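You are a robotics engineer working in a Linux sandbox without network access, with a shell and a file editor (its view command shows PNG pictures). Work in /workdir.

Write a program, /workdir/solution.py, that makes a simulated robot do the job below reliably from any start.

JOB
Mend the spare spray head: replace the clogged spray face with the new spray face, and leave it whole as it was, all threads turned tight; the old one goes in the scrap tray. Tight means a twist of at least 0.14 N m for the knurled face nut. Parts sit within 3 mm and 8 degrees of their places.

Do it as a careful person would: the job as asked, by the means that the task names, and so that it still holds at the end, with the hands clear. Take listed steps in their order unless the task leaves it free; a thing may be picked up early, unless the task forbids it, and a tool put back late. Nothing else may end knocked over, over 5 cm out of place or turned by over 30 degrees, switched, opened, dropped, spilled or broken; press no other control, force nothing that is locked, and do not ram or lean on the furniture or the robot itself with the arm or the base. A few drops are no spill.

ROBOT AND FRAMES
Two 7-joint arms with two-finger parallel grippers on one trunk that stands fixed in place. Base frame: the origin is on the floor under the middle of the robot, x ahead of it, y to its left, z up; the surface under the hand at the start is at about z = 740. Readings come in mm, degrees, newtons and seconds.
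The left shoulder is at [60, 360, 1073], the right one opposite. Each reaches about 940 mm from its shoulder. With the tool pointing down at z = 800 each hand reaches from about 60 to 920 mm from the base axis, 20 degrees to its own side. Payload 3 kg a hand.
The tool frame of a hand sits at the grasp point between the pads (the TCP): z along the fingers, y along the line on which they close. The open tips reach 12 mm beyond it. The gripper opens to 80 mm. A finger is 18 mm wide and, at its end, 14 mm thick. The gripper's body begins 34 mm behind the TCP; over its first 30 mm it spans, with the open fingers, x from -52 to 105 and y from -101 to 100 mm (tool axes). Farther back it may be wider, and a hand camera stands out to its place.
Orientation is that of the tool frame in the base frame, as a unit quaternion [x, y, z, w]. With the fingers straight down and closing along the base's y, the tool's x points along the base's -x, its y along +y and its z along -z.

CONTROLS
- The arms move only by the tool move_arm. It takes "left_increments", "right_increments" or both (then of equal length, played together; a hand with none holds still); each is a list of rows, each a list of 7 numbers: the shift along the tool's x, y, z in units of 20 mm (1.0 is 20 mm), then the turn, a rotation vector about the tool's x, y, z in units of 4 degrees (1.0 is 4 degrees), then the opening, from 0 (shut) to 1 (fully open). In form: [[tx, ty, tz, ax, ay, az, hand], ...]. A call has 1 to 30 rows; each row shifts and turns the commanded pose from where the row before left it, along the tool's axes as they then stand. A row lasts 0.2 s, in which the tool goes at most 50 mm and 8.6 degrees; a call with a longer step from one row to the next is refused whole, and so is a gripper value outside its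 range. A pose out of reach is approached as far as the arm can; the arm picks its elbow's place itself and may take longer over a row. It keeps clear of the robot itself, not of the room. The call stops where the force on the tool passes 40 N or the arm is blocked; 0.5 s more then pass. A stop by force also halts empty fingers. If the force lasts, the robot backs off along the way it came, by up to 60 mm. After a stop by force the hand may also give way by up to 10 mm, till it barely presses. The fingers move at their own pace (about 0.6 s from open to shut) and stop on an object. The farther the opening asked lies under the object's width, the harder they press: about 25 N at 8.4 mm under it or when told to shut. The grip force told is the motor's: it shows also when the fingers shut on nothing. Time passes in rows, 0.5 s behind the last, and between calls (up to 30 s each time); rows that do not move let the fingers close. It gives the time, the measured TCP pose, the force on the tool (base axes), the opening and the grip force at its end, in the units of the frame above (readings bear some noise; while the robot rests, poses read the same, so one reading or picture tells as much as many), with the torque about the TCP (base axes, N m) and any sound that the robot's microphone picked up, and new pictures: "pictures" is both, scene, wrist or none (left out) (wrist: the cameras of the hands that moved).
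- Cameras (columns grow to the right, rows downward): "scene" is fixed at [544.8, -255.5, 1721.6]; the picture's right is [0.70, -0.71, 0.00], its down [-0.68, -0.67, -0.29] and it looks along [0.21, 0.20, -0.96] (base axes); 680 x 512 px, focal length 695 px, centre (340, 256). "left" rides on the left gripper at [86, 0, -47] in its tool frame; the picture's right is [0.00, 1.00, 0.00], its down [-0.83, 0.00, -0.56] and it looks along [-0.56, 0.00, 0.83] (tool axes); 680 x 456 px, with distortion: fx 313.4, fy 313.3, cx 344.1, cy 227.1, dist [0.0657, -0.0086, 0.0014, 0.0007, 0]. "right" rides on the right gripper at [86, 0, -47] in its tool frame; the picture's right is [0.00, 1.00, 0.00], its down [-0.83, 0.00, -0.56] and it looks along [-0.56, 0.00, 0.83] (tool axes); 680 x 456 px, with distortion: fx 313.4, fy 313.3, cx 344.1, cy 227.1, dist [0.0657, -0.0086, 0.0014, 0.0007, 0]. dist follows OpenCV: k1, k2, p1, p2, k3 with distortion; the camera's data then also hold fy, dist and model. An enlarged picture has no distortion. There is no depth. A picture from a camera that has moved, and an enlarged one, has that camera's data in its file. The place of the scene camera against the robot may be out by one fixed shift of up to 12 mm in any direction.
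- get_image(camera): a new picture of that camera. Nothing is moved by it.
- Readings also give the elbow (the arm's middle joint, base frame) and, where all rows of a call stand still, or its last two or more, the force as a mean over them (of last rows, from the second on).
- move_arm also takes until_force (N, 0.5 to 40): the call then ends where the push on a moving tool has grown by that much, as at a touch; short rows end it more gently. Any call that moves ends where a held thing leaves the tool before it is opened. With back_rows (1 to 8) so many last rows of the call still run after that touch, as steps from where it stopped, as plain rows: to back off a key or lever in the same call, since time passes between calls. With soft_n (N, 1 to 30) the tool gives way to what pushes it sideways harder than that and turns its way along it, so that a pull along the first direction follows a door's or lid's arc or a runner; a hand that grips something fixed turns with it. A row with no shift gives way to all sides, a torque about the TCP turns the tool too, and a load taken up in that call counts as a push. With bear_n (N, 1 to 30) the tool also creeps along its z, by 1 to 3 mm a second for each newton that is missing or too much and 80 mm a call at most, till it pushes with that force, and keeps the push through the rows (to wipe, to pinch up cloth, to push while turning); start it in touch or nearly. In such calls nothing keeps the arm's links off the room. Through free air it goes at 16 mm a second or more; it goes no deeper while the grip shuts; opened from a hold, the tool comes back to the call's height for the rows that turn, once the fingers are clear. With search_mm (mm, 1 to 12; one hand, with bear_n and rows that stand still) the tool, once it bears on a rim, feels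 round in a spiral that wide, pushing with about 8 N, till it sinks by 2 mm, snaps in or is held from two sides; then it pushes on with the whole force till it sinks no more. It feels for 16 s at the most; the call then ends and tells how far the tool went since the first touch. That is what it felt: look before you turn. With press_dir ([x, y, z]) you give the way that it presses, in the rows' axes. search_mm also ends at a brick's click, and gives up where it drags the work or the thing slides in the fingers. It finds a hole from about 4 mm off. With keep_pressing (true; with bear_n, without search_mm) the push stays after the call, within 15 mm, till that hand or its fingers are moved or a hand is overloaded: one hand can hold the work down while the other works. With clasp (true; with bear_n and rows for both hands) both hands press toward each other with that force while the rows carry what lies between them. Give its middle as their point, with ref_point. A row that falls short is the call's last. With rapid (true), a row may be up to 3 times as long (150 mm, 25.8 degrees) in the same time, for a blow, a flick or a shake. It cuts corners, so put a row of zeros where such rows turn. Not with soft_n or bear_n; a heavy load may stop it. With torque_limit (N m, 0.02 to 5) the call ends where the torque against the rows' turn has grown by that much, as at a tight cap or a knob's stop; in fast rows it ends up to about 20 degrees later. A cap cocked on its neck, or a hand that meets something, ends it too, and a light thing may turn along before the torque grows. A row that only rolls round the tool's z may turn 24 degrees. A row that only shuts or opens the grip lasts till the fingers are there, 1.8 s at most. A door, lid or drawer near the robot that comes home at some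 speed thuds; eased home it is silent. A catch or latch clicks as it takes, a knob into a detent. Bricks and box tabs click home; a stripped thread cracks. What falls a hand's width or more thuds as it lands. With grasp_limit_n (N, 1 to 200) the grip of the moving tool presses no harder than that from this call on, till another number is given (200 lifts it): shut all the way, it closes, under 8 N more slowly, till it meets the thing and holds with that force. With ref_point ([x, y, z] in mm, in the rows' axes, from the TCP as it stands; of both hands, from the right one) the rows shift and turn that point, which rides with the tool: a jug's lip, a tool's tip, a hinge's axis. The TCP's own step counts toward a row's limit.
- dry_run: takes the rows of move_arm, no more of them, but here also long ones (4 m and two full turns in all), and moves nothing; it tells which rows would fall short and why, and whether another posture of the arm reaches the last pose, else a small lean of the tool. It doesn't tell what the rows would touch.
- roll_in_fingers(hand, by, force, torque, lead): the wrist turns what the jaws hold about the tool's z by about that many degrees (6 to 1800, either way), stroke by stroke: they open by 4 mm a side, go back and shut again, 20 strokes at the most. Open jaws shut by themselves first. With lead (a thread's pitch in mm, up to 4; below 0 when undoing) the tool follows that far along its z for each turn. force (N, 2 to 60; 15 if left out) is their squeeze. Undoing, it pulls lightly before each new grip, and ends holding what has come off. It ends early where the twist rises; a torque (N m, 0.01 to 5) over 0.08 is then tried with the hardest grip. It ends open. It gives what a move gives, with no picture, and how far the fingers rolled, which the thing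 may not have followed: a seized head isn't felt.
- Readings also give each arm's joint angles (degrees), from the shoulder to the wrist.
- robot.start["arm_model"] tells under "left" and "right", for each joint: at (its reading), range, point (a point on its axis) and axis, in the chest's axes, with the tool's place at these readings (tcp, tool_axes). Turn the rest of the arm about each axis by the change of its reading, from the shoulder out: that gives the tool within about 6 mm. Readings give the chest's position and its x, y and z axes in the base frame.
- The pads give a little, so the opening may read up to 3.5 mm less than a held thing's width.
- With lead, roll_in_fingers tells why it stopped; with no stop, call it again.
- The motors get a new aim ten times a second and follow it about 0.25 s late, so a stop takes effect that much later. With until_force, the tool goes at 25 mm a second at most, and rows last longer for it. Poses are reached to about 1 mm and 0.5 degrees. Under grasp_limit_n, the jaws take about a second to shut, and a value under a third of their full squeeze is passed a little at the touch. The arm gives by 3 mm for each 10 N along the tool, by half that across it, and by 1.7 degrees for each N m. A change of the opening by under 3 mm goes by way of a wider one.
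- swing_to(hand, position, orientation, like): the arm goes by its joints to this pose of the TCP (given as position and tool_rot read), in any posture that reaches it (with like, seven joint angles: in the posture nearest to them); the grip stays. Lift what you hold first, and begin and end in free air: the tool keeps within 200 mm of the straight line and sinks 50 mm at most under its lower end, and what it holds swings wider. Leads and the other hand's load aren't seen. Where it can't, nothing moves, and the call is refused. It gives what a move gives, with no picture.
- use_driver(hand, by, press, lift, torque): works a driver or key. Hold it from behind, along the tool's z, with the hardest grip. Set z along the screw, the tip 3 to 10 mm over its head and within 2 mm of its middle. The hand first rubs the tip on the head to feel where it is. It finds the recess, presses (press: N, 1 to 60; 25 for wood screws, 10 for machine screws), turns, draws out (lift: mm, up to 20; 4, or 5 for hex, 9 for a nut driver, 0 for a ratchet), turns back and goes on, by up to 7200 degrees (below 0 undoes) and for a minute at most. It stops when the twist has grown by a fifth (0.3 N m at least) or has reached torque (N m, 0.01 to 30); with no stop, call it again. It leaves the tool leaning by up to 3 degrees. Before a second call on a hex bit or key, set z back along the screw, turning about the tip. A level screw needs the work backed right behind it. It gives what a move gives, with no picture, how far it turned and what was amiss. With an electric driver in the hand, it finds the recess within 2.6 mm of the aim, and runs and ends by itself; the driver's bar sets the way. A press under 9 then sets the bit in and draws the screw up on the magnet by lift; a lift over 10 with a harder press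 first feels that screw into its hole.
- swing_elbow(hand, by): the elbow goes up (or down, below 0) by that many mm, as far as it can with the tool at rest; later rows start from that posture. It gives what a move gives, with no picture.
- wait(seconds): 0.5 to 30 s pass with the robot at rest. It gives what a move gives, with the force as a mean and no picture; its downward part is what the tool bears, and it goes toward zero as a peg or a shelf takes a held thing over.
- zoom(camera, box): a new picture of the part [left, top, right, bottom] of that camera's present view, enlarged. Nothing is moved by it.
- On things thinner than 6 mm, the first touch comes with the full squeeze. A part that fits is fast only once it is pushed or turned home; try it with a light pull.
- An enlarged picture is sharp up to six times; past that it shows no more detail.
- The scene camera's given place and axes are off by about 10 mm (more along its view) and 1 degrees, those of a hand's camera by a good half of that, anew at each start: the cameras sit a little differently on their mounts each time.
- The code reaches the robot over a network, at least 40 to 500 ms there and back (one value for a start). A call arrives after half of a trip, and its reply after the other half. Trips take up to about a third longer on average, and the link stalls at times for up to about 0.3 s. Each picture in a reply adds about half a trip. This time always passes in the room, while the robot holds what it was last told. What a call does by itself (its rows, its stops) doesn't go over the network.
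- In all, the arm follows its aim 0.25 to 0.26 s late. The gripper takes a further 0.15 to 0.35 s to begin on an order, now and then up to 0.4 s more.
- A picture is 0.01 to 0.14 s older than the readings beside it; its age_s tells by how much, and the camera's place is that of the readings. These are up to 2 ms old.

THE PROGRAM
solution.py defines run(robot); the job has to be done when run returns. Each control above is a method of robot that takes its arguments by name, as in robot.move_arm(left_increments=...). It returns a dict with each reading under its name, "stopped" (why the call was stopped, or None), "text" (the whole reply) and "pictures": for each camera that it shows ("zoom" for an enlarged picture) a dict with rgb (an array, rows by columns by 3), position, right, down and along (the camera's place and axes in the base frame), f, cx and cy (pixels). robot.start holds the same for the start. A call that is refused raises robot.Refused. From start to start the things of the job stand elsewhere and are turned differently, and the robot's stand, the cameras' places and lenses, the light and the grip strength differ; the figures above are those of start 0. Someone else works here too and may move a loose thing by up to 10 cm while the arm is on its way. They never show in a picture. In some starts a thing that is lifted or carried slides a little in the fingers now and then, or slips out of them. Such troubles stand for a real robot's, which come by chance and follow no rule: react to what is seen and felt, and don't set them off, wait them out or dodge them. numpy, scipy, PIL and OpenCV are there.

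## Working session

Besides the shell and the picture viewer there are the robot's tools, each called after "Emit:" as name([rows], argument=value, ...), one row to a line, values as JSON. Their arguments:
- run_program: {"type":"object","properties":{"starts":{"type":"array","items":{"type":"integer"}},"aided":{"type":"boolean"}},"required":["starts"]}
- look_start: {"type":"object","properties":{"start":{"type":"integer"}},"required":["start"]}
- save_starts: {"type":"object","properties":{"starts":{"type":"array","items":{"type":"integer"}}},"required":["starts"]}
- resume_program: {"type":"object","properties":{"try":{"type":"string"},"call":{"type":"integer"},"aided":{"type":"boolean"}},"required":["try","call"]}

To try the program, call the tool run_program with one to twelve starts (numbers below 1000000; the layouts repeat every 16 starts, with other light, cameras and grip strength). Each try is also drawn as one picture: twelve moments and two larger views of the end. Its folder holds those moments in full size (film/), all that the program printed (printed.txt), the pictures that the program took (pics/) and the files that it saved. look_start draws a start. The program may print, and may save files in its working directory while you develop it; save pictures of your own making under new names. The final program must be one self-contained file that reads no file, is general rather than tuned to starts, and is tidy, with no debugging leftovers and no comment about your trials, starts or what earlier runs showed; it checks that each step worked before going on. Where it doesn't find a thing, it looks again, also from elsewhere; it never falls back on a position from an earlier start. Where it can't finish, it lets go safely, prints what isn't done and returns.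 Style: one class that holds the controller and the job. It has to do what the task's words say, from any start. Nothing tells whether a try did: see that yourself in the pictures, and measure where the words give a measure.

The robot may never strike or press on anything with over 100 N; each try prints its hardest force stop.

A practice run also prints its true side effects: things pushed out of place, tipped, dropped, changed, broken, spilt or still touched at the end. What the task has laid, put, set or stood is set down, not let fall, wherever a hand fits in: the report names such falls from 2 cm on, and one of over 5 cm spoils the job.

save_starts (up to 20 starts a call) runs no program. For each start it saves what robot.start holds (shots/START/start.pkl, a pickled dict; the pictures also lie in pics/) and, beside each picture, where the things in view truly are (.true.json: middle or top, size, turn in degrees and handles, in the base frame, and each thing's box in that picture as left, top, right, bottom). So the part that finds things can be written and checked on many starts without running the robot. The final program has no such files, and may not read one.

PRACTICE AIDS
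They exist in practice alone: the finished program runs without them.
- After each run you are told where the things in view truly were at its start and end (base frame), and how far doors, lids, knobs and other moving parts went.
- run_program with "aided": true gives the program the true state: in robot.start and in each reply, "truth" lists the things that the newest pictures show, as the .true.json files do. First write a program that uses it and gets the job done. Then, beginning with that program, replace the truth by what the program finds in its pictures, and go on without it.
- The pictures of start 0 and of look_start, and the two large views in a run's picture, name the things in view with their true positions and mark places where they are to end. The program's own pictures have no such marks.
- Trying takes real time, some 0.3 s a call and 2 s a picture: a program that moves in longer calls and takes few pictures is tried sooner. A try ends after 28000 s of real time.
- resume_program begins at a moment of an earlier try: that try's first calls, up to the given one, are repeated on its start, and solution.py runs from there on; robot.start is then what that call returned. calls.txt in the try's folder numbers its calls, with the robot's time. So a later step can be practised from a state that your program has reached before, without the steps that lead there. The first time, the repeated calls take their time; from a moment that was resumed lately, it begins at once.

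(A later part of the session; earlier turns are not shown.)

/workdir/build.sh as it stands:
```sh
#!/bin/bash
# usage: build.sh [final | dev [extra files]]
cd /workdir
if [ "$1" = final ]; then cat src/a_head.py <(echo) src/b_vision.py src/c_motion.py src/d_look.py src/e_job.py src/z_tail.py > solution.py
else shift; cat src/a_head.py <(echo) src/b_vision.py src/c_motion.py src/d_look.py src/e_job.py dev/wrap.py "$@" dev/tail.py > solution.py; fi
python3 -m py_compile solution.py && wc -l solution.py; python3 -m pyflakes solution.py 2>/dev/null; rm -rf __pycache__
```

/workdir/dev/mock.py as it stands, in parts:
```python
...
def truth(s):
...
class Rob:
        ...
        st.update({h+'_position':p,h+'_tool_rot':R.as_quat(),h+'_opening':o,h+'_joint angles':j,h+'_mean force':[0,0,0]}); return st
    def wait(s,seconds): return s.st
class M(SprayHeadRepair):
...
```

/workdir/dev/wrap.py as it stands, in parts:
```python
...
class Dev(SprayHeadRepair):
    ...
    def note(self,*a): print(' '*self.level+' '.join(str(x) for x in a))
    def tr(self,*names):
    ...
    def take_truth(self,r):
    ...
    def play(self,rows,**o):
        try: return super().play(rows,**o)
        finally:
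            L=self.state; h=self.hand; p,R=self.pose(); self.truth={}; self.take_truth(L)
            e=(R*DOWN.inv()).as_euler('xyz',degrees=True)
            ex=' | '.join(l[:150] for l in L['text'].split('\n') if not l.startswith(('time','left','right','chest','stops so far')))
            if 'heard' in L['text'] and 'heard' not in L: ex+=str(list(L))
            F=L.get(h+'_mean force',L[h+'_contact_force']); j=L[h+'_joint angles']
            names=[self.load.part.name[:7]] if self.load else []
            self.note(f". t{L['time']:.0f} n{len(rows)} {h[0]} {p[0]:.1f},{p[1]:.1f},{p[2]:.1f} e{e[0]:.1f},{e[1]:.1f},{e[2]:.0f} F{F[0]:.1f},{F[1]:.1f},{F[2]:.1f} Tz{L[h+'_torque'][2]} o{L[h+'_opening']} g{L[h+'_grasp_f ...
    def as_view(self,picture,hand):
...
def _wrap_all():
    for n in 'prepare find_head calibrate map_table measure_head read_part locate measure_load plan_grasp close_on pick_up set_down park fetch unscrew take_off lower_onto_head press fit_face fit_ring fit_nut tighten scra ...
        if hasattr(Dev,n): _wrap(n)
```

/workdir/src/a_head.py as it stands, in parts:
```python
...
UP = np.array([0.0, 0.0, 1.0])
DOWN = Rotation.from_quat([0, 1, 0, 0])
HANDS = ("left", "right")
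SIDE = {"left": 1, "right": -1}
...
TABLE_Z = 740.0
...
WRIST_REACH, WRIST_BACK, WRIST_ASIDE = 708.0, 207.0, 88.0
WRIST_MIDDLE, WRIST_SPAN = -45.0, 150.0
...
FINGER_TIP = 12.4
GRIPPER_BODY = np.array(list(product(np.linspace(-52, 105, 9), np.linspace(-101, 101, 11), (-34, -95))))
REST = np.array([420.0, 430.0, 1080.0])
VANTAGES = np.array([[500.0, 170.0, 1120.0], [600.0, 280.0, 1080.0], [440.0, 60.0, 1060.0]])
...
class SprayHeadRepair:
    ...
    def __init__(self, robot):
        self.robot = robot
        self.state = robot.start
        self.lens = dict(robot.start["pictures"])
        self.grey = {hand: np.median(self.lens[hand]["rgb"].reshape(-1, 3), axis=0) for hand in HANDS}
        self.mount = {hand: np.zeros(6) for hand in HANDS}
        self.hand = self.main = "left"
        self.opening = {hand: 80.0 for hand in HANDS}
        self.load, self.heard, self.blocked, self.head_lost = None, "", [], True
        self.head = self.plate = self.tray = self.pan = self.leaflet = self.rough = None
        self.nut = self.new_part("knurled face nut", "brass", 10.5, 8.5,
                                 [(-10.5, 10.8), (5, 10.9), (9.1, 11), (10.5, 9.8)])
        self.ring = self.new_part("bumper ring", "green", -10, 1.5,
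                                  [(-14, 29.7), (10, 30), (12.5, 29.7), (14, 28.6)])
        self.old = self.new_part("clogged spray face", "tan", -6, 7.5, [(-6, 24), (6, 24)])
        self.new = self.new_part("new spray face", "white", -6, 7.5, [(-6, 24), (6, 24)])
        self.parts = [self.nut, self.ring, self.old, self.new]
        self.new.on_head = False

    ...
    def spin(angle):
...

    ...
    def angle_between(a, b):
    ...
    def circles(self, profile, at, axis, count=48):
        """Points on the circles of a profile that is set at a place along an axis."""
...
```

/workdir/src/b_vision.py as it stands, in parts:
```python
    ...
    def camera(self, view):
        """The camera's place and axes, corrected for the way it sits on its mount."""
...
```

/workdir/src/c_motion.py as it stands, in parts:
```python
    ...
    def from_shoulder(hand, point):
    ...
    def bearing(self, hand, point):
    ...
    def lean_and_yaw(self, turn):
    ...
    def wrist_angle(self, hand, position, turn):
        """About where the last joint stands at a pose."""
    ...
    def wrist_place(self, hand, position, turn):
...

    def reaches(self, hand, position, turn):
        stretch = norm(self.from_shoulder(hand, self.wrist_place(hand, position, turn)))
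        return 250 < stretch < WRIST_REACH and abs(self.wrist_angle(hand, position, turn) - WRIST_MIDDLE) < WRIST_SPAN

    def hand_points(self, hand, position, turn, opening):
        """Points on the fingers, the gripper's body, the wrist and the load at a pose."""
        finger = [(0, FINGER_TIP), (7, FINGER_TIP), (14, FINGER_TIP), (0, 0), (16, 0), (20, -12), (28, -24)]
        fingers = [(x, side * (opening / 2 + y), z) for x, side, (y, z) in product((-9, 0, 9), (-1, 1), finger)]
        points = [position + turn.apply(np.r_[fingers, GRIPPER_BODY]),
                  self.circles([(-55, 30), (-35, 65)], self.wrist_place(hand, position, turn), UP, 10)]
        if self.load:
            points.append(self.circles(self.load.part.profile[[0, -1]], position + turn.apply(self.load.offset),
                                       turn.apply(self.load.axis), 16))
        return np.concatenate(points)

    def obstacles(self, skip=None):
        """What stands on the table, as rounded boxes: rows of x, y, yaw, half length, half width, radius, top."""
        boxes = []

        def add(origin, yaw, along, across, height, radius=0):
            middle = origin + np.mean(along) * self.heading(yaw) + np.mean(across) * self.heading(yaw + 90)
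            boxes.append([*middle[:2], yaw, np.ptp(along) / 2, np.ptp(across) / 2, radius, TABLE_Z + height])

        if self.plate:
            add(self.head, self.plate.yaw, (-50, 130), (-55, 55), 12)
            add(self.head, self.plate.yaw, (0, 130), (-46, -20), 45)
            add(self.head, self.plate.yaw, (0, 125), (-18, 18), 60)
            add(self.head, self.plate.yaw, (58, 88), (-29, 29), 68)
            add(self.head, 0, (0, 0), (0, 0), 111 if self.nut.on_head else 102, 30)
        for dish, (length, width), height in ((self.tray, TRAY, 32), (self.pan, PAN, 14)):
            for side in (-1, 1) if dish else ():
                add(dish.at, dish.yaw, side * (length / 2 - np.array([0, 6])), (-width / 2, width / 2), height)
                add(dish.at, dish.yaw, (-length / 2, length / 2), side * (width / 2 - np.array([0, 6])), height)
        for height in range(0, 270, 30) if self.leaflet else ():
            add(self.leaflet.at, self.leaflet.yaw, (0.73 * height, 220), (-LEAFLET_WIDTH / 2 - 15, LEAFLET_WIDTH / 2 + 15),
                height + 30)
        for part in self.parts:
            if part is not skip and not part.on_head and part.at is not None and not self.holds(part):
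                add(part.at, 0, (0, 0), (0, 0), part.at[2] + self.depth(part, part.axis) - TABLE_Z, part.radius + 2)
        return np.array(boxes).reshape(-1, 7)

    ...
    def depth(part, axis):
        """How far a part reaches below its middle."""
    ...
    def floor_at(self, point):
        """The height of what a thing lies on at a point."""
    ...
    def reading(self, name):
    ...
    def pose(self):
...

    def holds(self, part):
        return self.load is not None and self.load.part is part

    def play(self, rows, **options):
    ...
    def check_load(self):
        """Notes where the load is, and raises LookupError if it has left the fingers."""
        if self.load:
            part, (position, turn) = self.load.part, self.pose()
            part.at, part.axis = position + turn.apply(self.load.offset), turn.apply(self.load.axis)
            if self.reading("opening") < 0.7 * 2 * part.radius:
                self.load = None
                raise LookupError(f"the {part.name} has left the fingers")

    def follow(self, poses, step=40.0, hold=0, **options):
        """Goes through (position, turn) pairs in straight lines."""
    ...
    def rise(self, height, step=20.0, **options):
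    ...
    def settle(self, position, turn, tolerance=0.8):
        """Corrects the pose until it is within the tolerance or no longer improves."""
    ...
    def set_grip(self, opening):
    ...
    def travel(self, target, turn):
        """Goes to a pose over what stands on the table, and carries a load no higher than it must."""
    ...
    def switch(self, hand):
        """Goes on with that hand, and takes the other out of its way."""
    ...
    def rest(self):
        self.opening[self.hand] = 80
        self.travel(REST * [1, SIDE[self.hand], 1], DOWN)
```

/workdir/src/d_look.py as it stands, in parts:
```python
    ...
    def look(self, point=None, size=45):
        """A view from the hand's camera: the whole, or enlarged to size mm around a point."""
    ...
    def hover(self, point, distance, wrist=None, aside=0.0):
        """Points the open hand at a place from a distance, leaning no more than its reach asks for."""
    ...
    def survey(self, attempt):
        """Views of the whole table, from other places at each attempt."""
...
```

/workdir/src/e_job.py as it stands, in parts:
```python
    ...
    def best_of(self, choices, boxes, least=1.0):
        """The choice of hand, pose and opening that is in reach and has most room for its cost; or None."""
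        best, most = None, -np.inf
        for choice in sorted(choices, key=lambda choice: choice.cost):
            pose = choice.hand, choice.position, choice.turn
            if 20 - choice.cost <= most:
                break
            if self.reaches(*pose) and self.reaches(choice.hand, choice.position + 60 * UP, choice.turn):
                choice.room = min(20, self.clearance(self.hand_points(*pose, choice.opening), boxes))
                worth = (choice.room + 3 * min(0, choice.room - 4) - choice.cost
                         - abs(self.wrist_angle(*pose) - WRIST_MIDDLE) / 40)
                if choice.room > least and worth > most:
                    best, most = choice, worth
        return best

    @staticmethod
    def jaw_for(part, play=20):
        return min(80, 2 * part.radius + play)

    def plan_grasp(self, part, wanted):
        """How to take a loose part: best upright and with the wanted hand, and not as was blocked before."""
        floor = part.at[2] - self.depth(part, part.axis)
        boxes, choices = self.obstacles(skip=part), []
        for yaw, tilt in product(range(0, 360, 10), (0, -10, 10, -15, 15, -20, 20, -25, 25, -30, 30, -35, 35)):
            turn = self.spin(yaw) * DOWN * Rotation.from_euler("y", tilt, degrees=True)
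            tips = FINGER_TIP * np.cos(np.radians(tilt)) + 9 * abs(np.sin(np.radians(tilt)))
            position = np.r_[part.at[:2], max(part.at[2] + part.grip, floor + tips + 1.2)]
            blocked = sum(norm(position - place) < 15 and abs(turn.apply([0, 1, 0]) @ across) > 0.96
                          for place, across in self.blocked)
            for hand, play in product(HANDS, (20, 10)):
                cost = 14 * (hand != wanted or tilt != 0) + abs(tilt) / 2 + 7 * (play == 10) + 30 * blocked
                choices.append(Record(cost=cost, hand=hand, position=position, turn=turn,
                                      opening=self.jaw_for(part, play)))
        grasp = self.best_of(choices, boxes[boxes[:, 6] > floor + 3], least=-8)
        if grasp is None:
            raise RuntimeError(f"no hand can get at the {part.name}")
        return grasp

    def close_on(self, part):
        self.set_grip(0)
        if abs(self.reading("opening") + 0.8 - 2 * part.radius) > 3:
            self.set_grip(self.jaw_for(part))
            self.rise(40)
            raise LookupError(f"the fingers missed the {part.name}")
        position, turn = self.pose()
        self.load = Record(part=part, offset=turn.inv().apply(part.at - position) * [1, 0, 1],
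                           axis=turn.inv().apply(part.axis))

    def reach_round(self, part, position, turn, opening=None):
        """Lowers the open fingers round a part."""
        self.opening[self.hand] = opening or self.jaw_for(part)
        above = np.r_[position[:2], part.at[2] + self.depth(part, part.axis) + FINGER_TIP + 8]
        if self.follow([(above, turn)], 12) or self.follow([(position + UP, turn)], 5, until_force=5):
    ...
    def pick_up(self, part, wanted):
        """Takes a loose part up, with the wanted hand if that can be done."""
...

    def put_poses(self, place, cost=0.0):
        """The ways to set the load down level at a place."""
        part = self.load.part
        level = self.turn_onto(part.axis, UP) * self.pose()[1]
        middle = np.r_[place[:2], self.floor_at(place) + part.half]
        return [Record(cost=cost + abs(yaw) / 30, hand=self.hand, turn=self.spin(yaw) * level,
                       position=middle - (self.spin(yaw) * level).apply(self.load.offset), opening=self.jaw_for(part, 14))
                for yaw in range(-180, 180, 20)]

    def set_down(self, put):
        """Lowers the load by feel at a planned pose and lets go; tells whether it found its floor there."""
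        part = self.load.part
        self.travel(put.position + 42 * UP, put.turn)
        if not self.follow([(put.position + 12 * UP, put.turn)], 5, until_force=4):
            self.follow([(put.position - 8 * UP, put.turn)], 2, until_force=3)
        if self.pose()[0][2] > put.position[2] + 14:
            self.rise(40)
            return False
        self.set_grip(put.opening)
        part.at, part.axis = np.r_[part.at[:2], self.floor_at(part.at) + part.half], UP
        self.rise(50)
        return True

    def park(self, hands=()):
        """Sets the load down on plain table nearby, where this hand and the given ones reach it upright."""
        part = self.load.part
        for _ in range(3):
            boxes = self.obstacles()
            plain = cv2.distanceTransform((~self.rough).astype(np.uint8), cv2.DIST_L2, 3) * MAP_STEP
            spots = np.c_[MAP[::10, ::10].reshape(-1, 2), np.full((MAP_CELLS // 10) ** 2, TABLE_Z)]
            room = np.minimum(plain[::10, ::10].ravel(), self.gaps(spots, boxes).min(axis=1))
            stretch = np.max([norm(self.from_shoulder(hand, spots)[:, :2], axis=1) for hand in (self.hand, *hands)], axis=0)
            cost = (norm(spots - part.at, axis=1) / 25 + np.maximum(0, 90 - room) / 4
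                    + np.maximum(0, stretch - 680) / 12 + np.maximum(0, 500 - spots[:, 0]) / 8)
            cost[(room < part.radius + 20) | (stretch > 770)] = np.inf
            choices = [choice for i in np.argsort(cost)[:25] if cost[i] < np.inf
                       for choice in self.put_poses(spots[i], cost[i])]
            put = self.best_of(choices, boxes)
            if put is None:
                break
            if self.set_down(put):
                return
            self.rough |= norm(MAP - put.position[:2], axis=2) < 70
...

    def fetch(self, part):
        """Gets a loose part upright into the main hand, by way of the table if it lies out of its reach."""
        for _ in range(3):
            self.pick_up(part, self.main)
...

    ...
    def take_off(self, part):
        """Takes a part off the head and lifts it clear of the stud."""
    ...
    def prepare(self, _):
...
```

```bash
cd /workdir && python3 - <<'E'
p='/workdir/src/a_head.py'; s=open(p).read()
s=s.replace('''        self.load, self.heard, self.blocked, self.head_lost = None, "", [], True
''','''        self.loads = {hand: None for hand in HANDS}
        self.heard, self.blocked, self.head_lost = "", [], True
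''')
s=s.replace("REST = np.array([420.0, 430.0, 1080.0])","REST = np.array([380.0, 520.0, 1000.0])")
open(p,'w').write(s)
p='/workdir/src/c_motion.py'; s=open(p).read()
s=s.replace('''    def holds(self, part):
        return self.load is not None and self.load.part is part
''','''    @property
    def load(self):
        """What the working hand holds: the part, with its offset and axis in the tool frame."""
        return self.loads[self.hand]

    def holds(self, part):
        return any(load and load.part is part for load in self.loads.values())
''')
s=s.replace("                self.load = None\n                raise","                self.loads[self.hand] = None\n                raise")
s=s.replace("            self.load = None\n        self.opening","            self.loads[self.hand] = None\n        self.opening")
open(p,'w').write(s)
p='/workdir/src/e_job.py'; s=open(p).read()
s=s.replace('''        self.load = Record(part=part, offset=turn.inv().apply(part.at - position) * [1, 0, 1],
                           axis=turn.inv().apply(part.axis))
''','''        self.loads[self.hand] = Record(part=part, offset=turn.inv().apply(part.at - position) * [1, 0, 1],
                                       axis=turn.inv().apply(part.axis))
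''')
s=s.replace('''    def fetch(self, part):
''','''    def point_across(self, middle, roll):
        """Turns the hand level, pointing at a place between the two arms."""
        side = SIDE[self.hand]
        self.travel(middle + [0, 200 * side, 0], DOWN)
        level = Rotation.from_euler("x", -90 * side, degrees=True) * DOWN
        turn = level * self.spin(-roll * side)
        self.follow([(middle + [0, 120 * side, 0], level), (middle + [0, 90 * side, 0], turn)], 20)

    def point_down(self, middle):
        side = SIDE[self.hand]
        position, turn = self.pose()
        if turn.apply(UP)[2] > -0.9:
            self.follow([(np.r_[position[0], middle[1] + 120 * side, position[2]], turn),
                         (middle + [0, 200 * side, 0], DOWN)], 20)

    def turn_over(self):
        """Passes the load to the other hand, which takes it from the opposite end."""
        part, giver, taker = self.load.part, self.hand, HANDS[self.hand == "left"]
        middle = np.array([self.head[0] - 180, 0, TABLE_Z + 175])
        try:
            self.point_across(middle, 0)
            self.hand = taker
            self.opening[taker] = self.jaw_for(part)
            self.point_across(middle + [0, 90 * SIDE[giver], 0], 90)
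            turn = self.pose()[1]
            grasp = part.at - turn.apply([0, 0, part.grip])
            if self.follow([(grasp - turn.apply([0, 0, 35]), turn)], 15) or self.follow([(grasp, turn)], 4, until_force=5):
                raise LookupError(f"the fingers met something at the {part.name}")
            self.settle(grasp, turn)
            self.close_on(part)
            self.hand = giver
            self.set_grip(self.jaw_for(part))
        finally:
            for self.hand in (giver, taker):
                self.point_down(middle)

    def fetch(self, part):
''')
open(p,'w').write(s)
E
sed -i 's/ right_up tumble / turn_over point_across point_down examine /' dev/wrap.py
cat > dev/exp_flip.py <<'E'

def _mend(self):
    self.prepare(None)
    def shots(part):
        for d,w in ((70,30),(70,-60),(130,-120)):
            self.hover(part.at,d,w); self.look(part.at,part.radius+28); self.note('SHOT',self.tr(part.name[:7]))
    def flip(part):
        self.turn_over(); h=self.hand; self.hand=HANDS[h=='left']; self.rest(); self.hand=h
        self.park(); part.axis=UP; shots(part)
    try:
        self.pick_up(self.new,self.main); flip(self.new)
        self.take_off(self.nut); flip(self.nut)
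        self.take_off(self.ring); flip(self.ring)
        self.take_off(self.old); flip(self.old)
        self.survey(0)
    except (LookupError,RuntimeError) as e: self.note('FAIL',e,_tb.format_exc())
Dev.mend=_mend
E
./build.sh dev dev/exp_flip.py
```

```text
1323 solution.py
```

Emit:
run_program(starts=[2], aided=true)

```text
start 2: the program ran to its end; ended at 127 s after 50 calls; force stops 0; side effects: sh face is still touched; picture: runs/011_start2/film.png
truly, at the start (base frame, mm): spare spray valve middle [712.0, 36.0, 791.0], turned -125.0 degrees; new spray face middle [695.0, 229.0, 746.0], turned -14.0 degrees; bumper ring middle [735.0, 69.0, 820.0], turned -125.0 degrees; knurled face nut middle [735.0, 69.0, 840.0], turned -125.0 degrees; clogged spray face middle [735.0, 69.0, 824.0], turned -125.0 degrees; scrap top [800.0, -240.0, 744.0], turned -112.0 degrees; scrap tray middle [800.0, -240.0, 756.0], turned -112.0 degrees
truly, at the end (base frame, mm): spare spray valve middle [712.0, 36.0, 791.0], turned -125.0 degrees; new spray face middle [560.0, -200.0, 1076.0], turned -100.0 degrees; bumper ring middle [735.0, 69.0, 820.0], turned -125.0 degrees; knurled face nut middle [735.0, 69.0, 840.0], turned -125.0 degrees; clogged spray face middle [735.0, 69.0, 824.0], turned -125.0 degrees; scrap top [800.0, -240.0, 744.0], turned -112.0 degrees; scrap tray middle [800.0, -240.0, 756.0], turned -112.0 degrees
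54.8,72.2,913.3 e-126.8,89.4,143 F-0.4,0.0,0.3 Tz-0.01 o68.0 g0.1 j74,116,29  spare spr[712, 36, 791]y-125t0
 . t99 n1 r 555.3,73.3,912.2 e135.0,89.8,45 F-0.6,-0.5,0.3 Tz-0.01 o68.0 g0.1 j74,116,28  spare spr[712, 36, 791]y-125t0
 > close_on new spray face
  . t101 n1 r 554.9,73.5,912.3 e135.0,89.8,45 F-0.2,-0.0,-0.0 Tz-0.02 o45.8 g31.6 j74,116,28  spare spr[712, 36, 791]y-125t0
 < close_on None offset [0.6, 0.0, 7.2][-0.0, 0.0, 1.0] at [555.0, 80.7, 912.9] true new spray[555, 81, 913]y-1t90 cpu0.0
 . t102 n1 l 555.3,88.8,912.9 e-90.2,-0.0,-0 F0.0,0.1,-0.1 Tz0.01 o67.7 g0.1 j12,126,-66  spare spr[712, 36, 791]y-125t0
 > point_down [555.5, 0.0, 915.0]
  . t106 n14 l 555.9,200.8,914.8 e0.0,0.0,0 F1.3,0.9,0.1 Tz0.0 o67.7 g0.1 j-2,133,18  spare spr[712, 36, 791]y-125t0
 > point_down [555.5, 0.0, 915.0]
  . t112 n26 r 555.0,-201.0,915.2 e0.0,0.1,0 F0.7,-1.0,-0.3 Tz0.02 o45.8 g31.3 j55,132,32  spare spr[712, 36, 791]y-125t0 new spray[554, -201, 908]y104t180
. t116 n15 l 379.5,519.2,1000.1 e0.2,0.0,-0 F0.6,0.3,0.3 Tz0.0 o79.5 g0.1 j-25,158,-14  spare spr[712, 36, 791]y-125t0
> park
 > set_down {hand=right position=[560.6, -200.0, 738.8] room=20}
  . t126 n49 r 559.0,-199.0,1028.5 e179.4,-0.3,5 F0.2,-0.3,0.1 Tz-0.01 o45.8 g31.8 j54,111,-63 the right wrist leant on something, up to 26 N | stopped in row 13 (right hand): the arm was blocked; the commanded pose is now the measured one spare spr[712, 36, 791]y-125t0 new spray[559, -199, 1036]y-100t0
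  . t127 n2 r 560.4,-200.6,1068.6 e179.4,-0.2,5 F0.1,-0.3,0.0 Tz-0.02 o45.8 g31.6 j57,115,-63  spare spr[712, 36, 791]y-125t0 new spray[560, -200, 1076]y-99t0
FAIL something is in the hand's way Traceback (most recent call last):
  File "solution.py", line 1312, in _mend
    self.pick_up(self.new,self.main); flip(self.new)
                                      ~~~~^^^^^^^^^^
  File "solution.py", line 1310, in flip
    self.park(); part.axis=UP; shots(part)
    ~~~~~~~~~^^
  File "solution.py", line 1289, in g
    try: r=f(self,*a,**k)
           ~^^^^^^^^^^^^^
  File "solution.py", line 945, in park
    if self.set_down(put):
       ~~~~~~~~~~~~~^^^^^
  File "solution.py", line 1289, in g
    try: r=f(self,*a,**k)
           ~^^^^^^^^^^^^^
  File "solution.py", line 917, in set_down
    self.travel(put.position + 42 * UP, put.turn)
    ~~~~~~~~~~~^^^^^^^^^^^^^^^^^^^^^^^^^^^^^^^^^^
  File "solution.py", line 638, in travel
    raise LookupError("something is in the hand's way")
LookupError: something is in the hand's way
```

```bash
cd /workdir && grep -n "turn_over" runs/011_start2/printed.txt; sed -n '/> turn_over/,/> park/p' runs/011_start2/printed.txt | cut -c1-250; sed -n 1,48p runs/011_start2/printed.txt | grep " \. \|^\." | cut -c1-130
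```

```text
66:> turn_over
> turn_over
 > point_across [555.5, 0.0, 915.0] 0
  . t81 n11 l 555.0,199.9,916.9 e0.1,0.2,-0 F0.5,0.3,-0.3 Tz-0.01 o45.8 g32.3 j-2,133,18  spare spr[712, 36, 791]y-125t0 new spray[555, 200, 909]y-15t1
  . t84 n14 l 555.4,88.5,912.9 e-90.2,-0.0,-0 F0.6,1.1,-0.2 Tz0.02 o45.8 g32.6 j14,126,-66  spare spr[712, 36, 791]y-125t0 new spray[555, 81, 913]y-1t90
 > point_across [555.5, 90.0, 915.0] 90
  . t88 n16 r 554.7,-109.8,915.8 e0.0,0.3,0 F-1.3,-0.5,0.5 Tz0.0 o68.0 g0.1 j37,125,37  spare spr[712, 36, 791]y-125t0
  . t94 n24 r 557.4,-1.5,914.3 e-153.4,89.7,117 F0.2,0.2,-0.6 Tz0.01 o68.0 g0.1 j72,123,32  spare spr[712, 36, 791]y-125t0
 . t95 n3 r 554.0,39.5,912.2 e153.5,89.7,63 F0.2,-0.7,0.3 Tz0.01 o68.0 g0.0 j73,120,29  spare spr[712, 36, 791]y-125t0
 . t98 n9 r 555.6,72.0,913.2 e135.0,89.8,45 F0.5,0.3,0.0 Tz0.0 o68.0 g0.0 j74,116,29  spare spr[712, 36, 791]y-125t0
 . t98 n1 r 554.8,72.2,913.3 e-126.8,89.4,143 F-0.4,0.0,0.3 Tz-0.01 o68.0 g0.1 j74,116,29  spare spr[712, 36, 791]y-125t0
 . t99 n1 r 555.3,73.3,912.2 e135.0,89.8,45 F-0.6,-0.5,0.3 Tz-0.01 o68.0 g0.1 j74,116,28  spare spr[712, 36, 791]y-125t0
 > close_on new spray face
  . t101 n1 r 554.9,73.5,912.3 e135.0,89.8,45 F-0.2,-0.0,-0.0 Tz-0.02 o45.8 g31.6 j74,116,28  spare spr[712, 36, 791]y-125t0
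 < close_on None offset [0.6, 0.0, 7.2][-0.0, 0.0, 1.0] at [555.0, 80.7, 912.9] true new spray[555, 81, 913]y-1t90 cpu0.0
 . t102 n1 l 555.3,88.8,912.9 e-90.2,-0.0,-0 F0.0,0.1,-0.1 Tz0.01 o67.7 g0.1 j12,126,-66  spare spr[712, 36, 791]y-125t0
 > point_down [555.5, 0.0, 915.0]
  . t106 n14 l 555.9,200.8,914.8 e0.0,0.0,0 F1.3,0.9,0.1 Tz0.0 o67.7 g0.1 j-2,133,18  spare spr[712, 36, 791]y-125t0
 > point_down [555.5, 0.0, 915.0]
  . t112 n26 r 555.0,-201.0,915.2 e0.0,0.1,0 F0.7,-1.0,-0.3 Tz0.02 o45.8 g31.3 j55,132,32  spare spr[712, 36, 791]y-125t0 new spray[554, -201, 908]y104t180
. t116 n15 l 379.5,519.2,1000.1 e0.2,0.0,-0 F0.6,0.3,0.3 Tz0.0 o79.5 g0.1 j-25,158,-14  spare spr[712, 36, 791]y-125t0
> park
   . t1 n2 l 499.9,168.5,1120.9 e0.0,0.0,0 F-0.8,-0.2,-0.1 Tz0.0 o79.8 g0.0 j8,126,22  spare spr[712, 36, 791]y-125t0
   . t5 n14 l 379.3,521.7,1000.5 e-0.1,0.0,0 F1.2,-1.0,0.3 Tz0.01 o79.8 g0.0 j-21,158,-16  spare spr[712, 36, 791]y-125t0
   . t6 n4 r 499.3,-170.2,1117.9 e0.0,0.0,0 F-0.4,0.5,0.2 Tz0.0 o80.0 g0.1 j5,127,22  spare spr[712, 36, 791]y-125t0
  . t12 n14 r 379.3,-520.2,999.8 e0.1,0.0,0 F-0.2,0.4,0.3 Tz-0.01 o80.0 g0.0 j-24,158,-15  spare spr[712, 36, 791]y-125t0
   . t17 n21 l 713.1,37.8,927.4 e0.2,0.1,-26 F0.0,-0.9,-0.7 Tz-0.02 o79.8 g0.0 j3,80,2  spare spr[712, 36, 791]y-125t0
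 . t23 n22 l 381.7,523.3,1001.8 e-0.3,-0.1,-0 F-0.1,-0.3,0.5 Tz0.0 o79.8 g0.1 j-21,157,-17  spare spr[712, 36, 791]y-125t0
   . t28 n24 r 728.8,62.1,900.4 e4.9,-8.5,2 F-0.1,0.2,0.3 Tz0.0 o80.0 g0.0 j0,70,30  spare spr[712, 36, 791]y-125t0
   . t32 n11 r 679.4,100.9,971.2 e-0.1,0.1,62 F0.2,-1.0,0.8 Tz-0.01 o80.0 g0.0 j11,59,-22  spare spr[712, 36, 791]y-125t0
   . t36 n14 r 748.3,89.0,985.4 e-19.9,3.3,131 F0.5,-0.2,0.7 Tz0.01 o80.0 g0.1 j21,68,-89  spare spr[712, 36, 791]y-125t0
   . t39 n9 r 730.0,61.2,898.5 e-5.3,8.6,-178 F-0.7,-0.6,-0.4 Tz0.04 o80.0 g0.0 j28,69,-138  spare spr[712, 36, 791]y-125t0
 . t45 n27 r 377.7,-518.6,1001.4 e-0.2,-0.3,-0 F-0.9,0.5,-0.7 Tz-0.01 o80.0 g0.2 j6,159,-29  spare spr[712, 36, 791]y-125t0
   . t50 n21 l 737.9,69.7,897.2 e0.1,0.1,7 F-0.1,-0.1,0.2 Tz-0.02 o79.8 g0.1 j2,78,30  spare spr[712, 36, 791]y-125t0
   . t54 n10 l 790.1,110.1,969.3 e0.2,-0.1,-53 F-0.1,0.9,0.4 Tz0.01 o79.8 g0.1 j11,59,-30  spare spr[712, 36, 791]y-125t0
   . t57 n10 l 679.0,109.2,971.3 e-0.1,0.1,-124 F-0.7,-0.6,-1.0 Tz-0.02 o79.8 g0.1 j25,97,-93  spare spr[712, 36, 791]y-125t0
   . t59 n8 l 736.8,69.4,898.4 e-0.1,0.0,-173 F0.0,-0.5,-0.2 Tz-0.01 o79.8 g0.1 j29,77,-138  spare spr[712, 36, 791]y-125t0
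```

View /workdir/runs/011_start2/film.png

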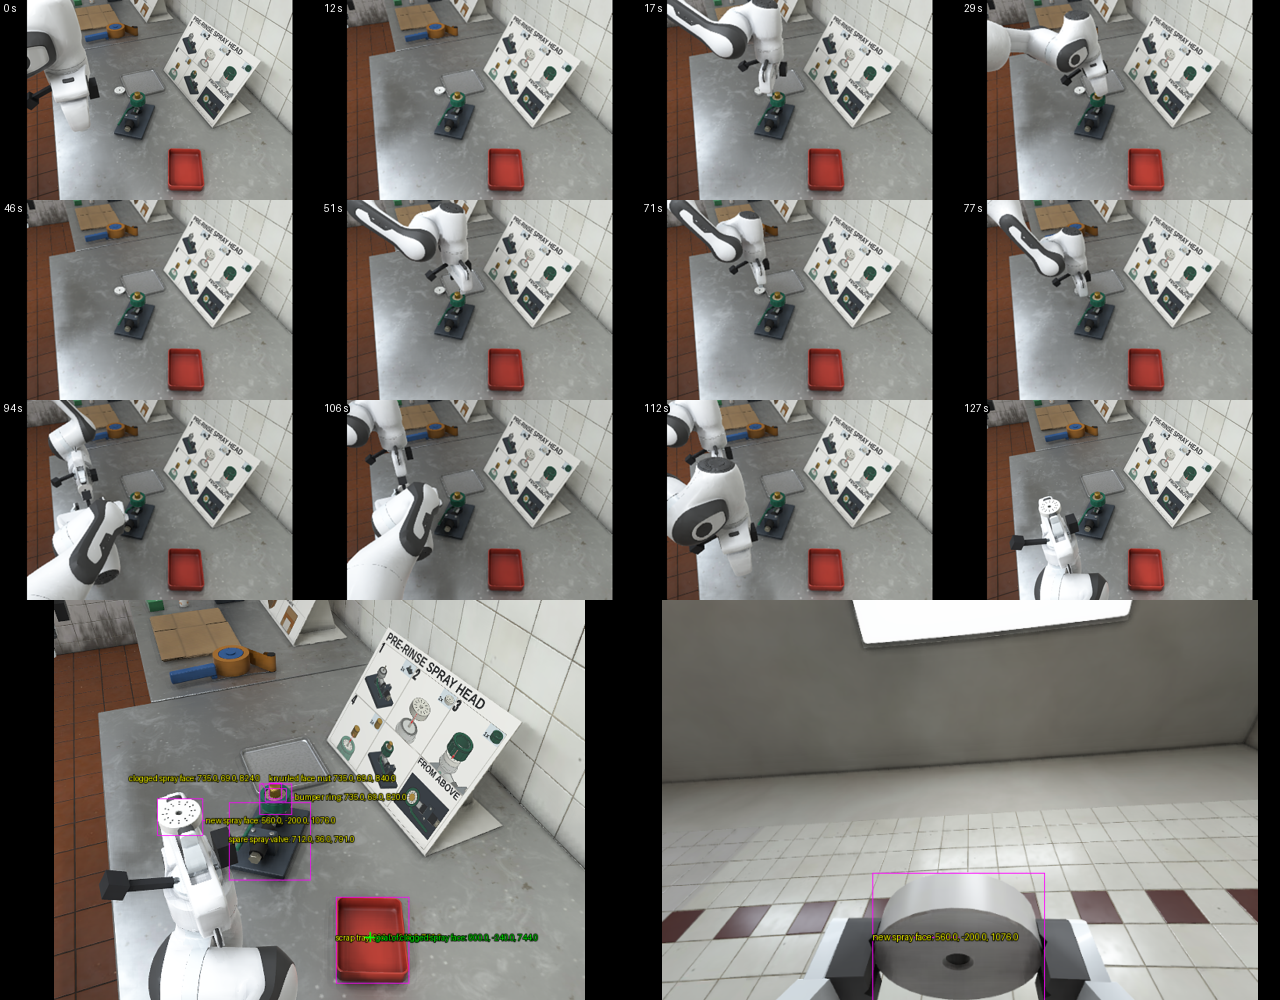

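```bash
cd /workdir && python3 - <<'E'
p='/workdir/src/c_motion.py'; s=open(p).read()
old=s[s.index("    def reaches("):s.index("    def obstacles(")]
new='''    def reaches(self, hand, position, turn):
        stretch = norm(self.from_shoulder(hand, self.wrist_place(hand, position, turn)))
        span = WRIST_SPAN - 0.6 * self.angle_between(turn.apply(UP), -UP)
        return 250 < stretch < WRIST_REACH and abs(self.wrist_angle(hand, position, turn) - WRIST_MIDDLE) < span

    def body_points(self, hand, position, turn):
        """Points on the gripper's body and on the wrist at a pose."""
        return np.r_[position + turn.apply(GRIPPER_BODY),
                     self.circles([(-55, 30), (-35, 65)], self.wrist_place(hand, position, turn), UP, 10)]

    def hand_points(self, hand, position, turn, opening):
        """Points on the whole hand and on its load at a pose."""
        finger = [(0, FINGER_TIP), (7, FINGER_TIP), (14, FINGER_TIP), (0, 0), (16, 0), (20, -12), (28, -24)]
        fingers = [(x, side * (opening / 2 + y), z) for x, side, (y, z) in product((-9, 0, 9), (-1, 1), finger)]
        points = [position + turn.apply(fingers), self.body_points(hand, position, turn)]
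        if self.load:
            points.append(self.circles(self.load.part.profile[[0, -1]], position + turn.apply(self.load.offset),
                                       turn.apply(self.load.axis), 16))
        return np.concatenate(points)

'''
s=s.replace(old,new)
s=s.replace('''        self.travel(REST * [1, SIDE[self.hand], 1], DOWN)
''','''        self.travel(REST * [1, SIDE[self.hand], 1], DOWN)
        self.raise_elbow()

    def raise_elbow(self):
        if abs(self.reading("joint angles")[2]) > 40:
            self.state = self.robot.swing_elbow(hand=self.hand, by=200)
''')
open(p,'w').write(s)

p='/workdir/src/e_job.py'; s=open(p).read()
s=s.replace('''            if self.reaches(*pose) and self.reaches(choice.hand, choice.position + 60 * UP, choice.turn):
''','''            if (self.reaches(*pose) and self.reaches(choice.hand, choice.position + 60 * UP, choice.turn)
                    and self.body_points(*pose)[:, 2].min() > TABLE_Z + 5):
''')
old=s[s.index("    def plan_grasp("):s.index("    def close_on(")]
new='''    @staticmethod
    def lies_flat(part):
        return abs(part.axis[2]) > 0.99

    def leaning(self, yaw, lean):
        """The tool's orientation by its yaw and its lean about the jaws' line, which lifts the camera."""
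        return self.spin(yaw) * DOWN * Rotation.from_euler("y", lean, degrees=True)

    @staticmethod
    def lean_for(axis):
        """The lean that stands an axis, given in the tool frame, on end."""
        return (90 - np.degrees(np.arctan2(axis[0], axis[2]))) % 180 - 90

    def plan_grasp(self, part, wanted):
        """How to take a loose part: best along its axis and with the wanted hand, and not as was blocked before."""
        floor, flat = part.at[2] - self.depth(part, part.axis), self.lies_flat(part)
        boxes, choices = self.obstacles(skip=part), []
        yaws = range(0, 360, 10) if flat else np.degrees(np.arctan2(part.axis[1], part.axis[0])) + np.array([0, 180])
        for yaw, lean in product(yaws, range(-35, 36 if flat else 56, 5)):
            turn = self.leaning(yaw, lean)
            tips = FINGER_TIP * np.cos(np.radians(lean)) + 9 * abs(np.sin(np.radians(lean)))
            position = part.at + (part.grip * UP if flat else -4 * turn.apply(UP))
            position[2] = max(position[2], floor + tips + 1.2)
            askew = self.lean_for(turn.inv().apply(part.axis))
            blocked = sum(norm(position - place) < 15 and abs(turn.apply([0, 1, 0]) @ across) > 0.96
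                          for place, across in self.blocked)
            for hand, play in product(HANDS, (20, 10)):
                cost = (14 * (hand != wanted or abs(askew) > 4) + abs(askew - 9 * (not flat)) / 2
                        + 7 * (play == 10) + 30 * blocked)
                choices.append(Record(cost=cost, hand=hand, position=position, turn=turn,
                                      opening=self.jaw_for(part, play)))
        grasp = self.best_of(choices, boxes[boxes[:, 6] > floor + 3], least=-8)
        if grasp is None:
            raise RuntimeError(f"no hand can get at the {part.name}")
        return grasp

'''
s=s.replace(old,new)
old=s[s.index("    def put_poses("):s.index("    def park(")]
new='''    def put_poses(self, place, cost=0.0):
        """The ways to set the load down at a place, as nearly level as the gripper's body allows."""
        part, level, choices = self.load.part, self.lean_for(self.load.axis), []
        present = self.lean_and_yaw(self.pose()[1])[1]
        leans = {np.clip(level, -least, most) for least, most in ((35, 50), (24, 42), (15, 30))}
        for yaw, lean in product(range(-180, 180, 20), leans):
            turn = self.leaning(present + yaw, lean)
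            middle = np.r_[place[:2], self.floor_at(place) + self.depth(part, turn.apply(self.load.axis))]
            choices.append(Record(cost=cost + abs(yaw) / 30 + abs(lean - level), hand=self.hand, turn=turn,
                                  position=middle - turn.apply(self.load.offset), opening=self.jaw_for(part, 14)))
        return choices

    def set_down(self, put):
        """Lowers the load by feel at a planned pose and lets go; tells whether it found its floor there."""
        part = self.load.part
        self.travel(put.position + 42 * UP, put.turn)
        if not self.follow([(put.position + 12 * UP, put.turn)], 5, until_force=4):
            self.follow([(put.position - 8 * UP, put.turn)], 2, until_force=3)
        if self.pose()[0][2] > put.position[2] + 14:
            self.rise(40)
            return False
        self.set_grip(put.opening)
        part.at, part.axis = np.r_[part.at[:2], self.floor_at(part.at) + part.half], UP * np.sign(part.axis[2])
        self.rise(50)
        return True

'''
s=s.replace(old,new)
s=s.replace('''                         (middle + [0, 200 * side, 0], DOWN)], 20)
''','''                         (middle + [0, 200 * side, 0], DOWN)], 20)
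            self.raise_elbow()
''')
open(p,'w').write(s)
p='/workdir/dev/wrap.py'; s=open(p).read()
s=s.replace("j{j[2]:.0f},{j[3]:.0f},{j[6]:.0f}","j{j[2]:.0f},{j[3]:.0f},{j[4]:.0f},{j[5]:.0f},{j[6]:.0f} el{L[h+'_elbow'][2]:.0f}")
s=s.replace("{self.tr(*names,'valve')}","{self.tr(*names)}")
s=s.replace("e=(R*DOWN.inv()).as_euler('xyz',degrees=True)\n            ex=","e=self.lean_and_yaw(R); e=[*e[0][:2],e[1]]\n            ex=")
open(p,'w').write(s)
E
cat > dev/exp_flip.py <<'E'

def _mend(self):
    self.prepare(None)
    def shots(part):
        for d,w in ((70,30),(70,-60),(130,-120)):
            self.hover(part.at,d,w); self.look(part.at,part.radius+28); self.note('SHOT',self.tr(part.name[:7]))
    def flip(part):
        self.turn_over(); h=self.hand; self.hand=HANDS[h=='left']; self.rest(); self.hand=h
        self.park(); shots(part)
    def lay(part):
        # practice only: lay the part on its side
        self.switch(self.main); g=self.leaning(self.bearing(self.hand,part.at)-SIDE[self.hand]*45,-22); at=part.at.copy()
        self.opening[self.hand]=80; self.travel(at+70*UP,g); self.reach_round(part,np.r_[at[:2],757],g); self.close_on(part); self.rise(40)
        g=g*Rotation.from_euler('y',22+(55 if part.radius>20 else 44),degrees=True)
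        self.follow([(np.r_[at[:2],800],g)],10); self.follow([(np.r_[at[:2],755],g)],3,until_force=3); self.set_grip(80); self.rise(60)
        self.take_truth(self.state); part.at=np.array(self.truth[part.name]['centre']); shots(part); self.look()
    try:
        self.pick_up(self.new,self.main); flip(self.new)
        self.take_off(self.nut); flip(self.nut); lay(self.nut)
        self.take_off(self.ring); flip(self.ring); lay(self.ring)
        self.take_off(self.old); flip(self.old)
        self.survey(0)
        lay(self.new)
    except (LookupError,RuntimeError) as e: self.note('FAIL',e,_tb.format_exc())
Dev.mend=_mend
E
sed -i 's/    def wait(s,seconds): return s.st/    def wait(s,seconds): return s.st\n    def swing_elbow(s,**k): return s.st/' dev/mock.py
python3 dev/mock.py 0 3 5 12 13 2>&1 | cut -c1-150; ./build.sh dev dev/exp_flip.py
```

```text
start 0 [683.0, -65.0, 824.0]
  put brass right [ 540. -260.  759.] room 20
  put green right [ 540. -140.  756.] room 20
  put tan right [ 822. -325.  758.] room 10
  grasp white right [844. -34. 756.] lean 25 wrist -157 room 11 cpu 0.8
  put white right [ 640. -320.  756.] room 20
  grasp white right [ 640. -320.  754.] lean 0 wrist 14 room 20 cpu 0.2
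  grasp green right [ 540. -140.  756.] lean 0 wrist -5 room 20 cpu 0.3
  grasp brass right [ 540. -260.  759.] lean 0 wrist -48 room 20 cpu 0.3
  main right sim 290 cpu 14
start 3 [720.0, 56.0, 824.0]
  put brass left [580. 100. 759.] room 20
  put green left [540.   0. 756.] room 20
  put tan left [ 520. -120.  754.] room 20
  grasp tan right [ 520. -120.  754.] lean 0 wrist -42 room 20 cpu 0.3
  put tan right [ 788. -206.  758.] room 10
  grasp white left [802. 288. 754.] lean 0 wrist -44 room 0 cpu 3.0
  grasp green left [540.  -0. 756.] lean 0 wrist -3 room 20 cpu 0.2
  grasp brass left [580. 100. 759.] lean 0 wrist -33 room 20 cpu 0.3
  main left sim 292 cpu 15
start 5 [675.0, 56.0, 824.0]
  put brass left [580. 180. 759.] room 20
  put green left [580. 300. 756.] room 20
  put tan left [560. -60. 754.] room 20
  grasp tan right [560. -60. 754.] lean 0 wrist 11 room 20 cpu 0.2
  put tan right [ 795. -191.  758.] room 10
  grasp white right [846. -14. 756.] lean 30 wrist -166 room 1 cpu 0.9
  put white right [560. -80. 757.] room 20
  grasp white left [560. -80. 754.] lean 0 wrist 41 room 20 cpu 0.2
  grasp green left [580. 300. 756.] lean 0 wrist -43 room 20 cpu 0.2
  grasp brass left [580. 180. 759.] lean 0 wrist -41 room 20 cpu 0.2
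  main left sim 322 cpu 13
start 12 [805.0, -52.0, 824.0]
  put brass right [620.  -0. 759.] room 20
  put green right [ 600. -120.  756.] room 20
  put tan right [ 816. -333.  758.] room 10
  grasp white right [662. 142. 754.] lean 0 wrist 20 room 20 cpu 0.3
  grasp green right [ 600. -120.  756.] lean 0 wrist 4 room 20 cpu 0.3
  grasp brass right [620.  -0. 759.] lean 0 wrist -47 room 20 cpu 0.4
  main right sim 281 cpu 12
start 13 [642.0, -47.0, 824.0]
  put brass right [ 500. -140.  759.] room 20
  put green right [ 580. -220.  756.] room 20
  put tan right [ 764. -324.  758.] room 10
  grasp white left [712. 142. 754.] lean 0 wrist 8 room 20 cpu 0.3
  put white left [580.  60. 754.] room 20
  grasp white right [580.  60. 754.] lean 0 wrist 69 room 20 cpu 0.3
  grasp green right [ 580. -220.  756.] lean 0 wrist -45 room 20 cpu 0.2
  grasp brass right [ 500. -140.  759.] lean 0 wrist -43 room 20 cpu 0.3
  main right sim 292 cpu 12
1363 solution.py
```

Emit:
run_program(starts=[2], aided=true)

```text
start 2: the program ran to its end; ended at 295 s after 142 calls; force stops 0; side effects: none; picture: runs/012_start2/film.png
truly, at the start (base frame, mm): spare spray valve middle [712.0, 36.0, 791.0], turned -125.0 degrees; new spray face middle [695.0, 229.0, 746.0], turned -14.0 degrees; bumper ring middle [735.0, 69.0, 820.0], turned -125.0 degrees; knurled face nut middle [735.0, 69.0, 840.0], turned -125.0 degrees; clogged spray face middle [735.0, 69.0, 824.0], turned -125.0 degrees; scrap top [800.0, -240.0, 744.0], turned -112.0 degrees; scrap tray middle [800.0, -240.0, 756.0], turned -112.0 degrees
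truly, at the end (base frame, mm): 
41.8 g0.1 j143,117,128,94,36 el1267  
 . t282 n1 r 557.8,71.0,914.7 e90.5,0.4,-90 F-0.4,-1.0,-0.7 Tz0.0 o41.8 g0.0 j143,117,128,95,36 el1263  
 . t282 n1 r 556.8,71.6,915.5 e89.6,0.4,-90 F0.2,-0.6,-0.2 Tz0.03 o41.8 g0.2 j142,118,128,94,35 el1263  
 > close_on knurled face nut
  . t284 n1 r 556.9,71.5,915.0 e89.5,0.2,-90 F1.1,0.1,-0.2 Tz0.02 o21.1 g33.8 j142,118,128,94,35 el1265  
 < close_on None offset [0.4, 0.0, 8.6][0.0, 0.03, 1.0] at [557.2, 80.1, 915.3] true  cpu0.0
 . t286 n1 l 558.3,87.8,915.1 e-89.7,-0.0,0 F-0.8,0.2,-0.0 Tz0.01 o42.4 g0.0 j-24,126,105,97,-63 el1303  
 > point_down [555.6, 0.0, 915.0]
  . t289 n14 l 554.8,200.3,915.5 e-0.1,-0.3,0 F0.6,-0.3,-0.4 Tz0.02 o42.4 g0.1 j-51,133,17,39,6 el1370  
 > point_down [555.6, 0.0, 915.0]
  . t295 n25 r 556.3,-149.1,917.4 e56.0,22.1,-48 F0.1,0.8,0.7 Tz-0.02 o0.2 g4.7 j117,117,84,104,10 el1274 heard: thud | stopped in row 17 (right hand): the held thing left the tool; the commanded pose is now the measured one 
FAIL the knurled face nut has left the fingers Traceback (most recent call last):
  File "solution.py", line 1352, in _mend
    self.take_off(self.nut); flip(self.nut); lay(self.nut)
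                             ~~~~^^^^^^^^^^
  File "solution.py", line 1341, in flip
    self.turn_over(); h=self.hand; self.hand=HANDS[h=='left']; self.rest(); self.hand=h
    ~~~~~~~~~~~~~~^^
  File "solution.py", line 1321, in g
    try: r=f(self,*a,**k)
           ~^^^^^^^^^^^^^
  File "solution.py", line 1016, in turn_over
    self.point_down(middle)
    ~~~~~~~~~~~~~~~^^^^^^^^
  File "solution.py", line 1321, in g
    try: r=f(self,*a,**k)
           ~^^^^^^^^^^^^^
  File "solution.py", line 993, in point_down
    self.follow([(np.r_[position[0], middle[1] + 120 * side, position[2]], turn),
    ~~~~~~~~~~~^^^^^^^^^^^^^^^^^^^^^^^^^^^^^^^^^^^^^^^^^^^^^^^^^^^^^^^^^^^^^^^^^^
                 (middle + [0, 200 * side, 0], DOWN)], 20)
                 ^^^^^^^^^^^^^^^^^^^^^^^^^^^^^^^^^^^^^^^^^
  File "solution.py", line 590, in follow
    return self.play(rows + [np.zeros(6)] * hold, **options)
           ~~~~~~~~~^^^^^^^^^^^^^^^^^^^^^^^^^^^^^^^^^^^^^^^^
  File "solution.py", line 1304, in play
    try: return super().play(rows,**o)
                ~~~~~~~~~~~~^^^^^^^^^^
  File "solution.py", line 566, in play
    self.check_load()
    ~~~~~~~~~~~~~~~^^
  File "solution.py", line 578, in check_load
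    raise LookupError(f"the {part.name} has left the fingers")
LookupError: the knurled face nut has left the fingers
```

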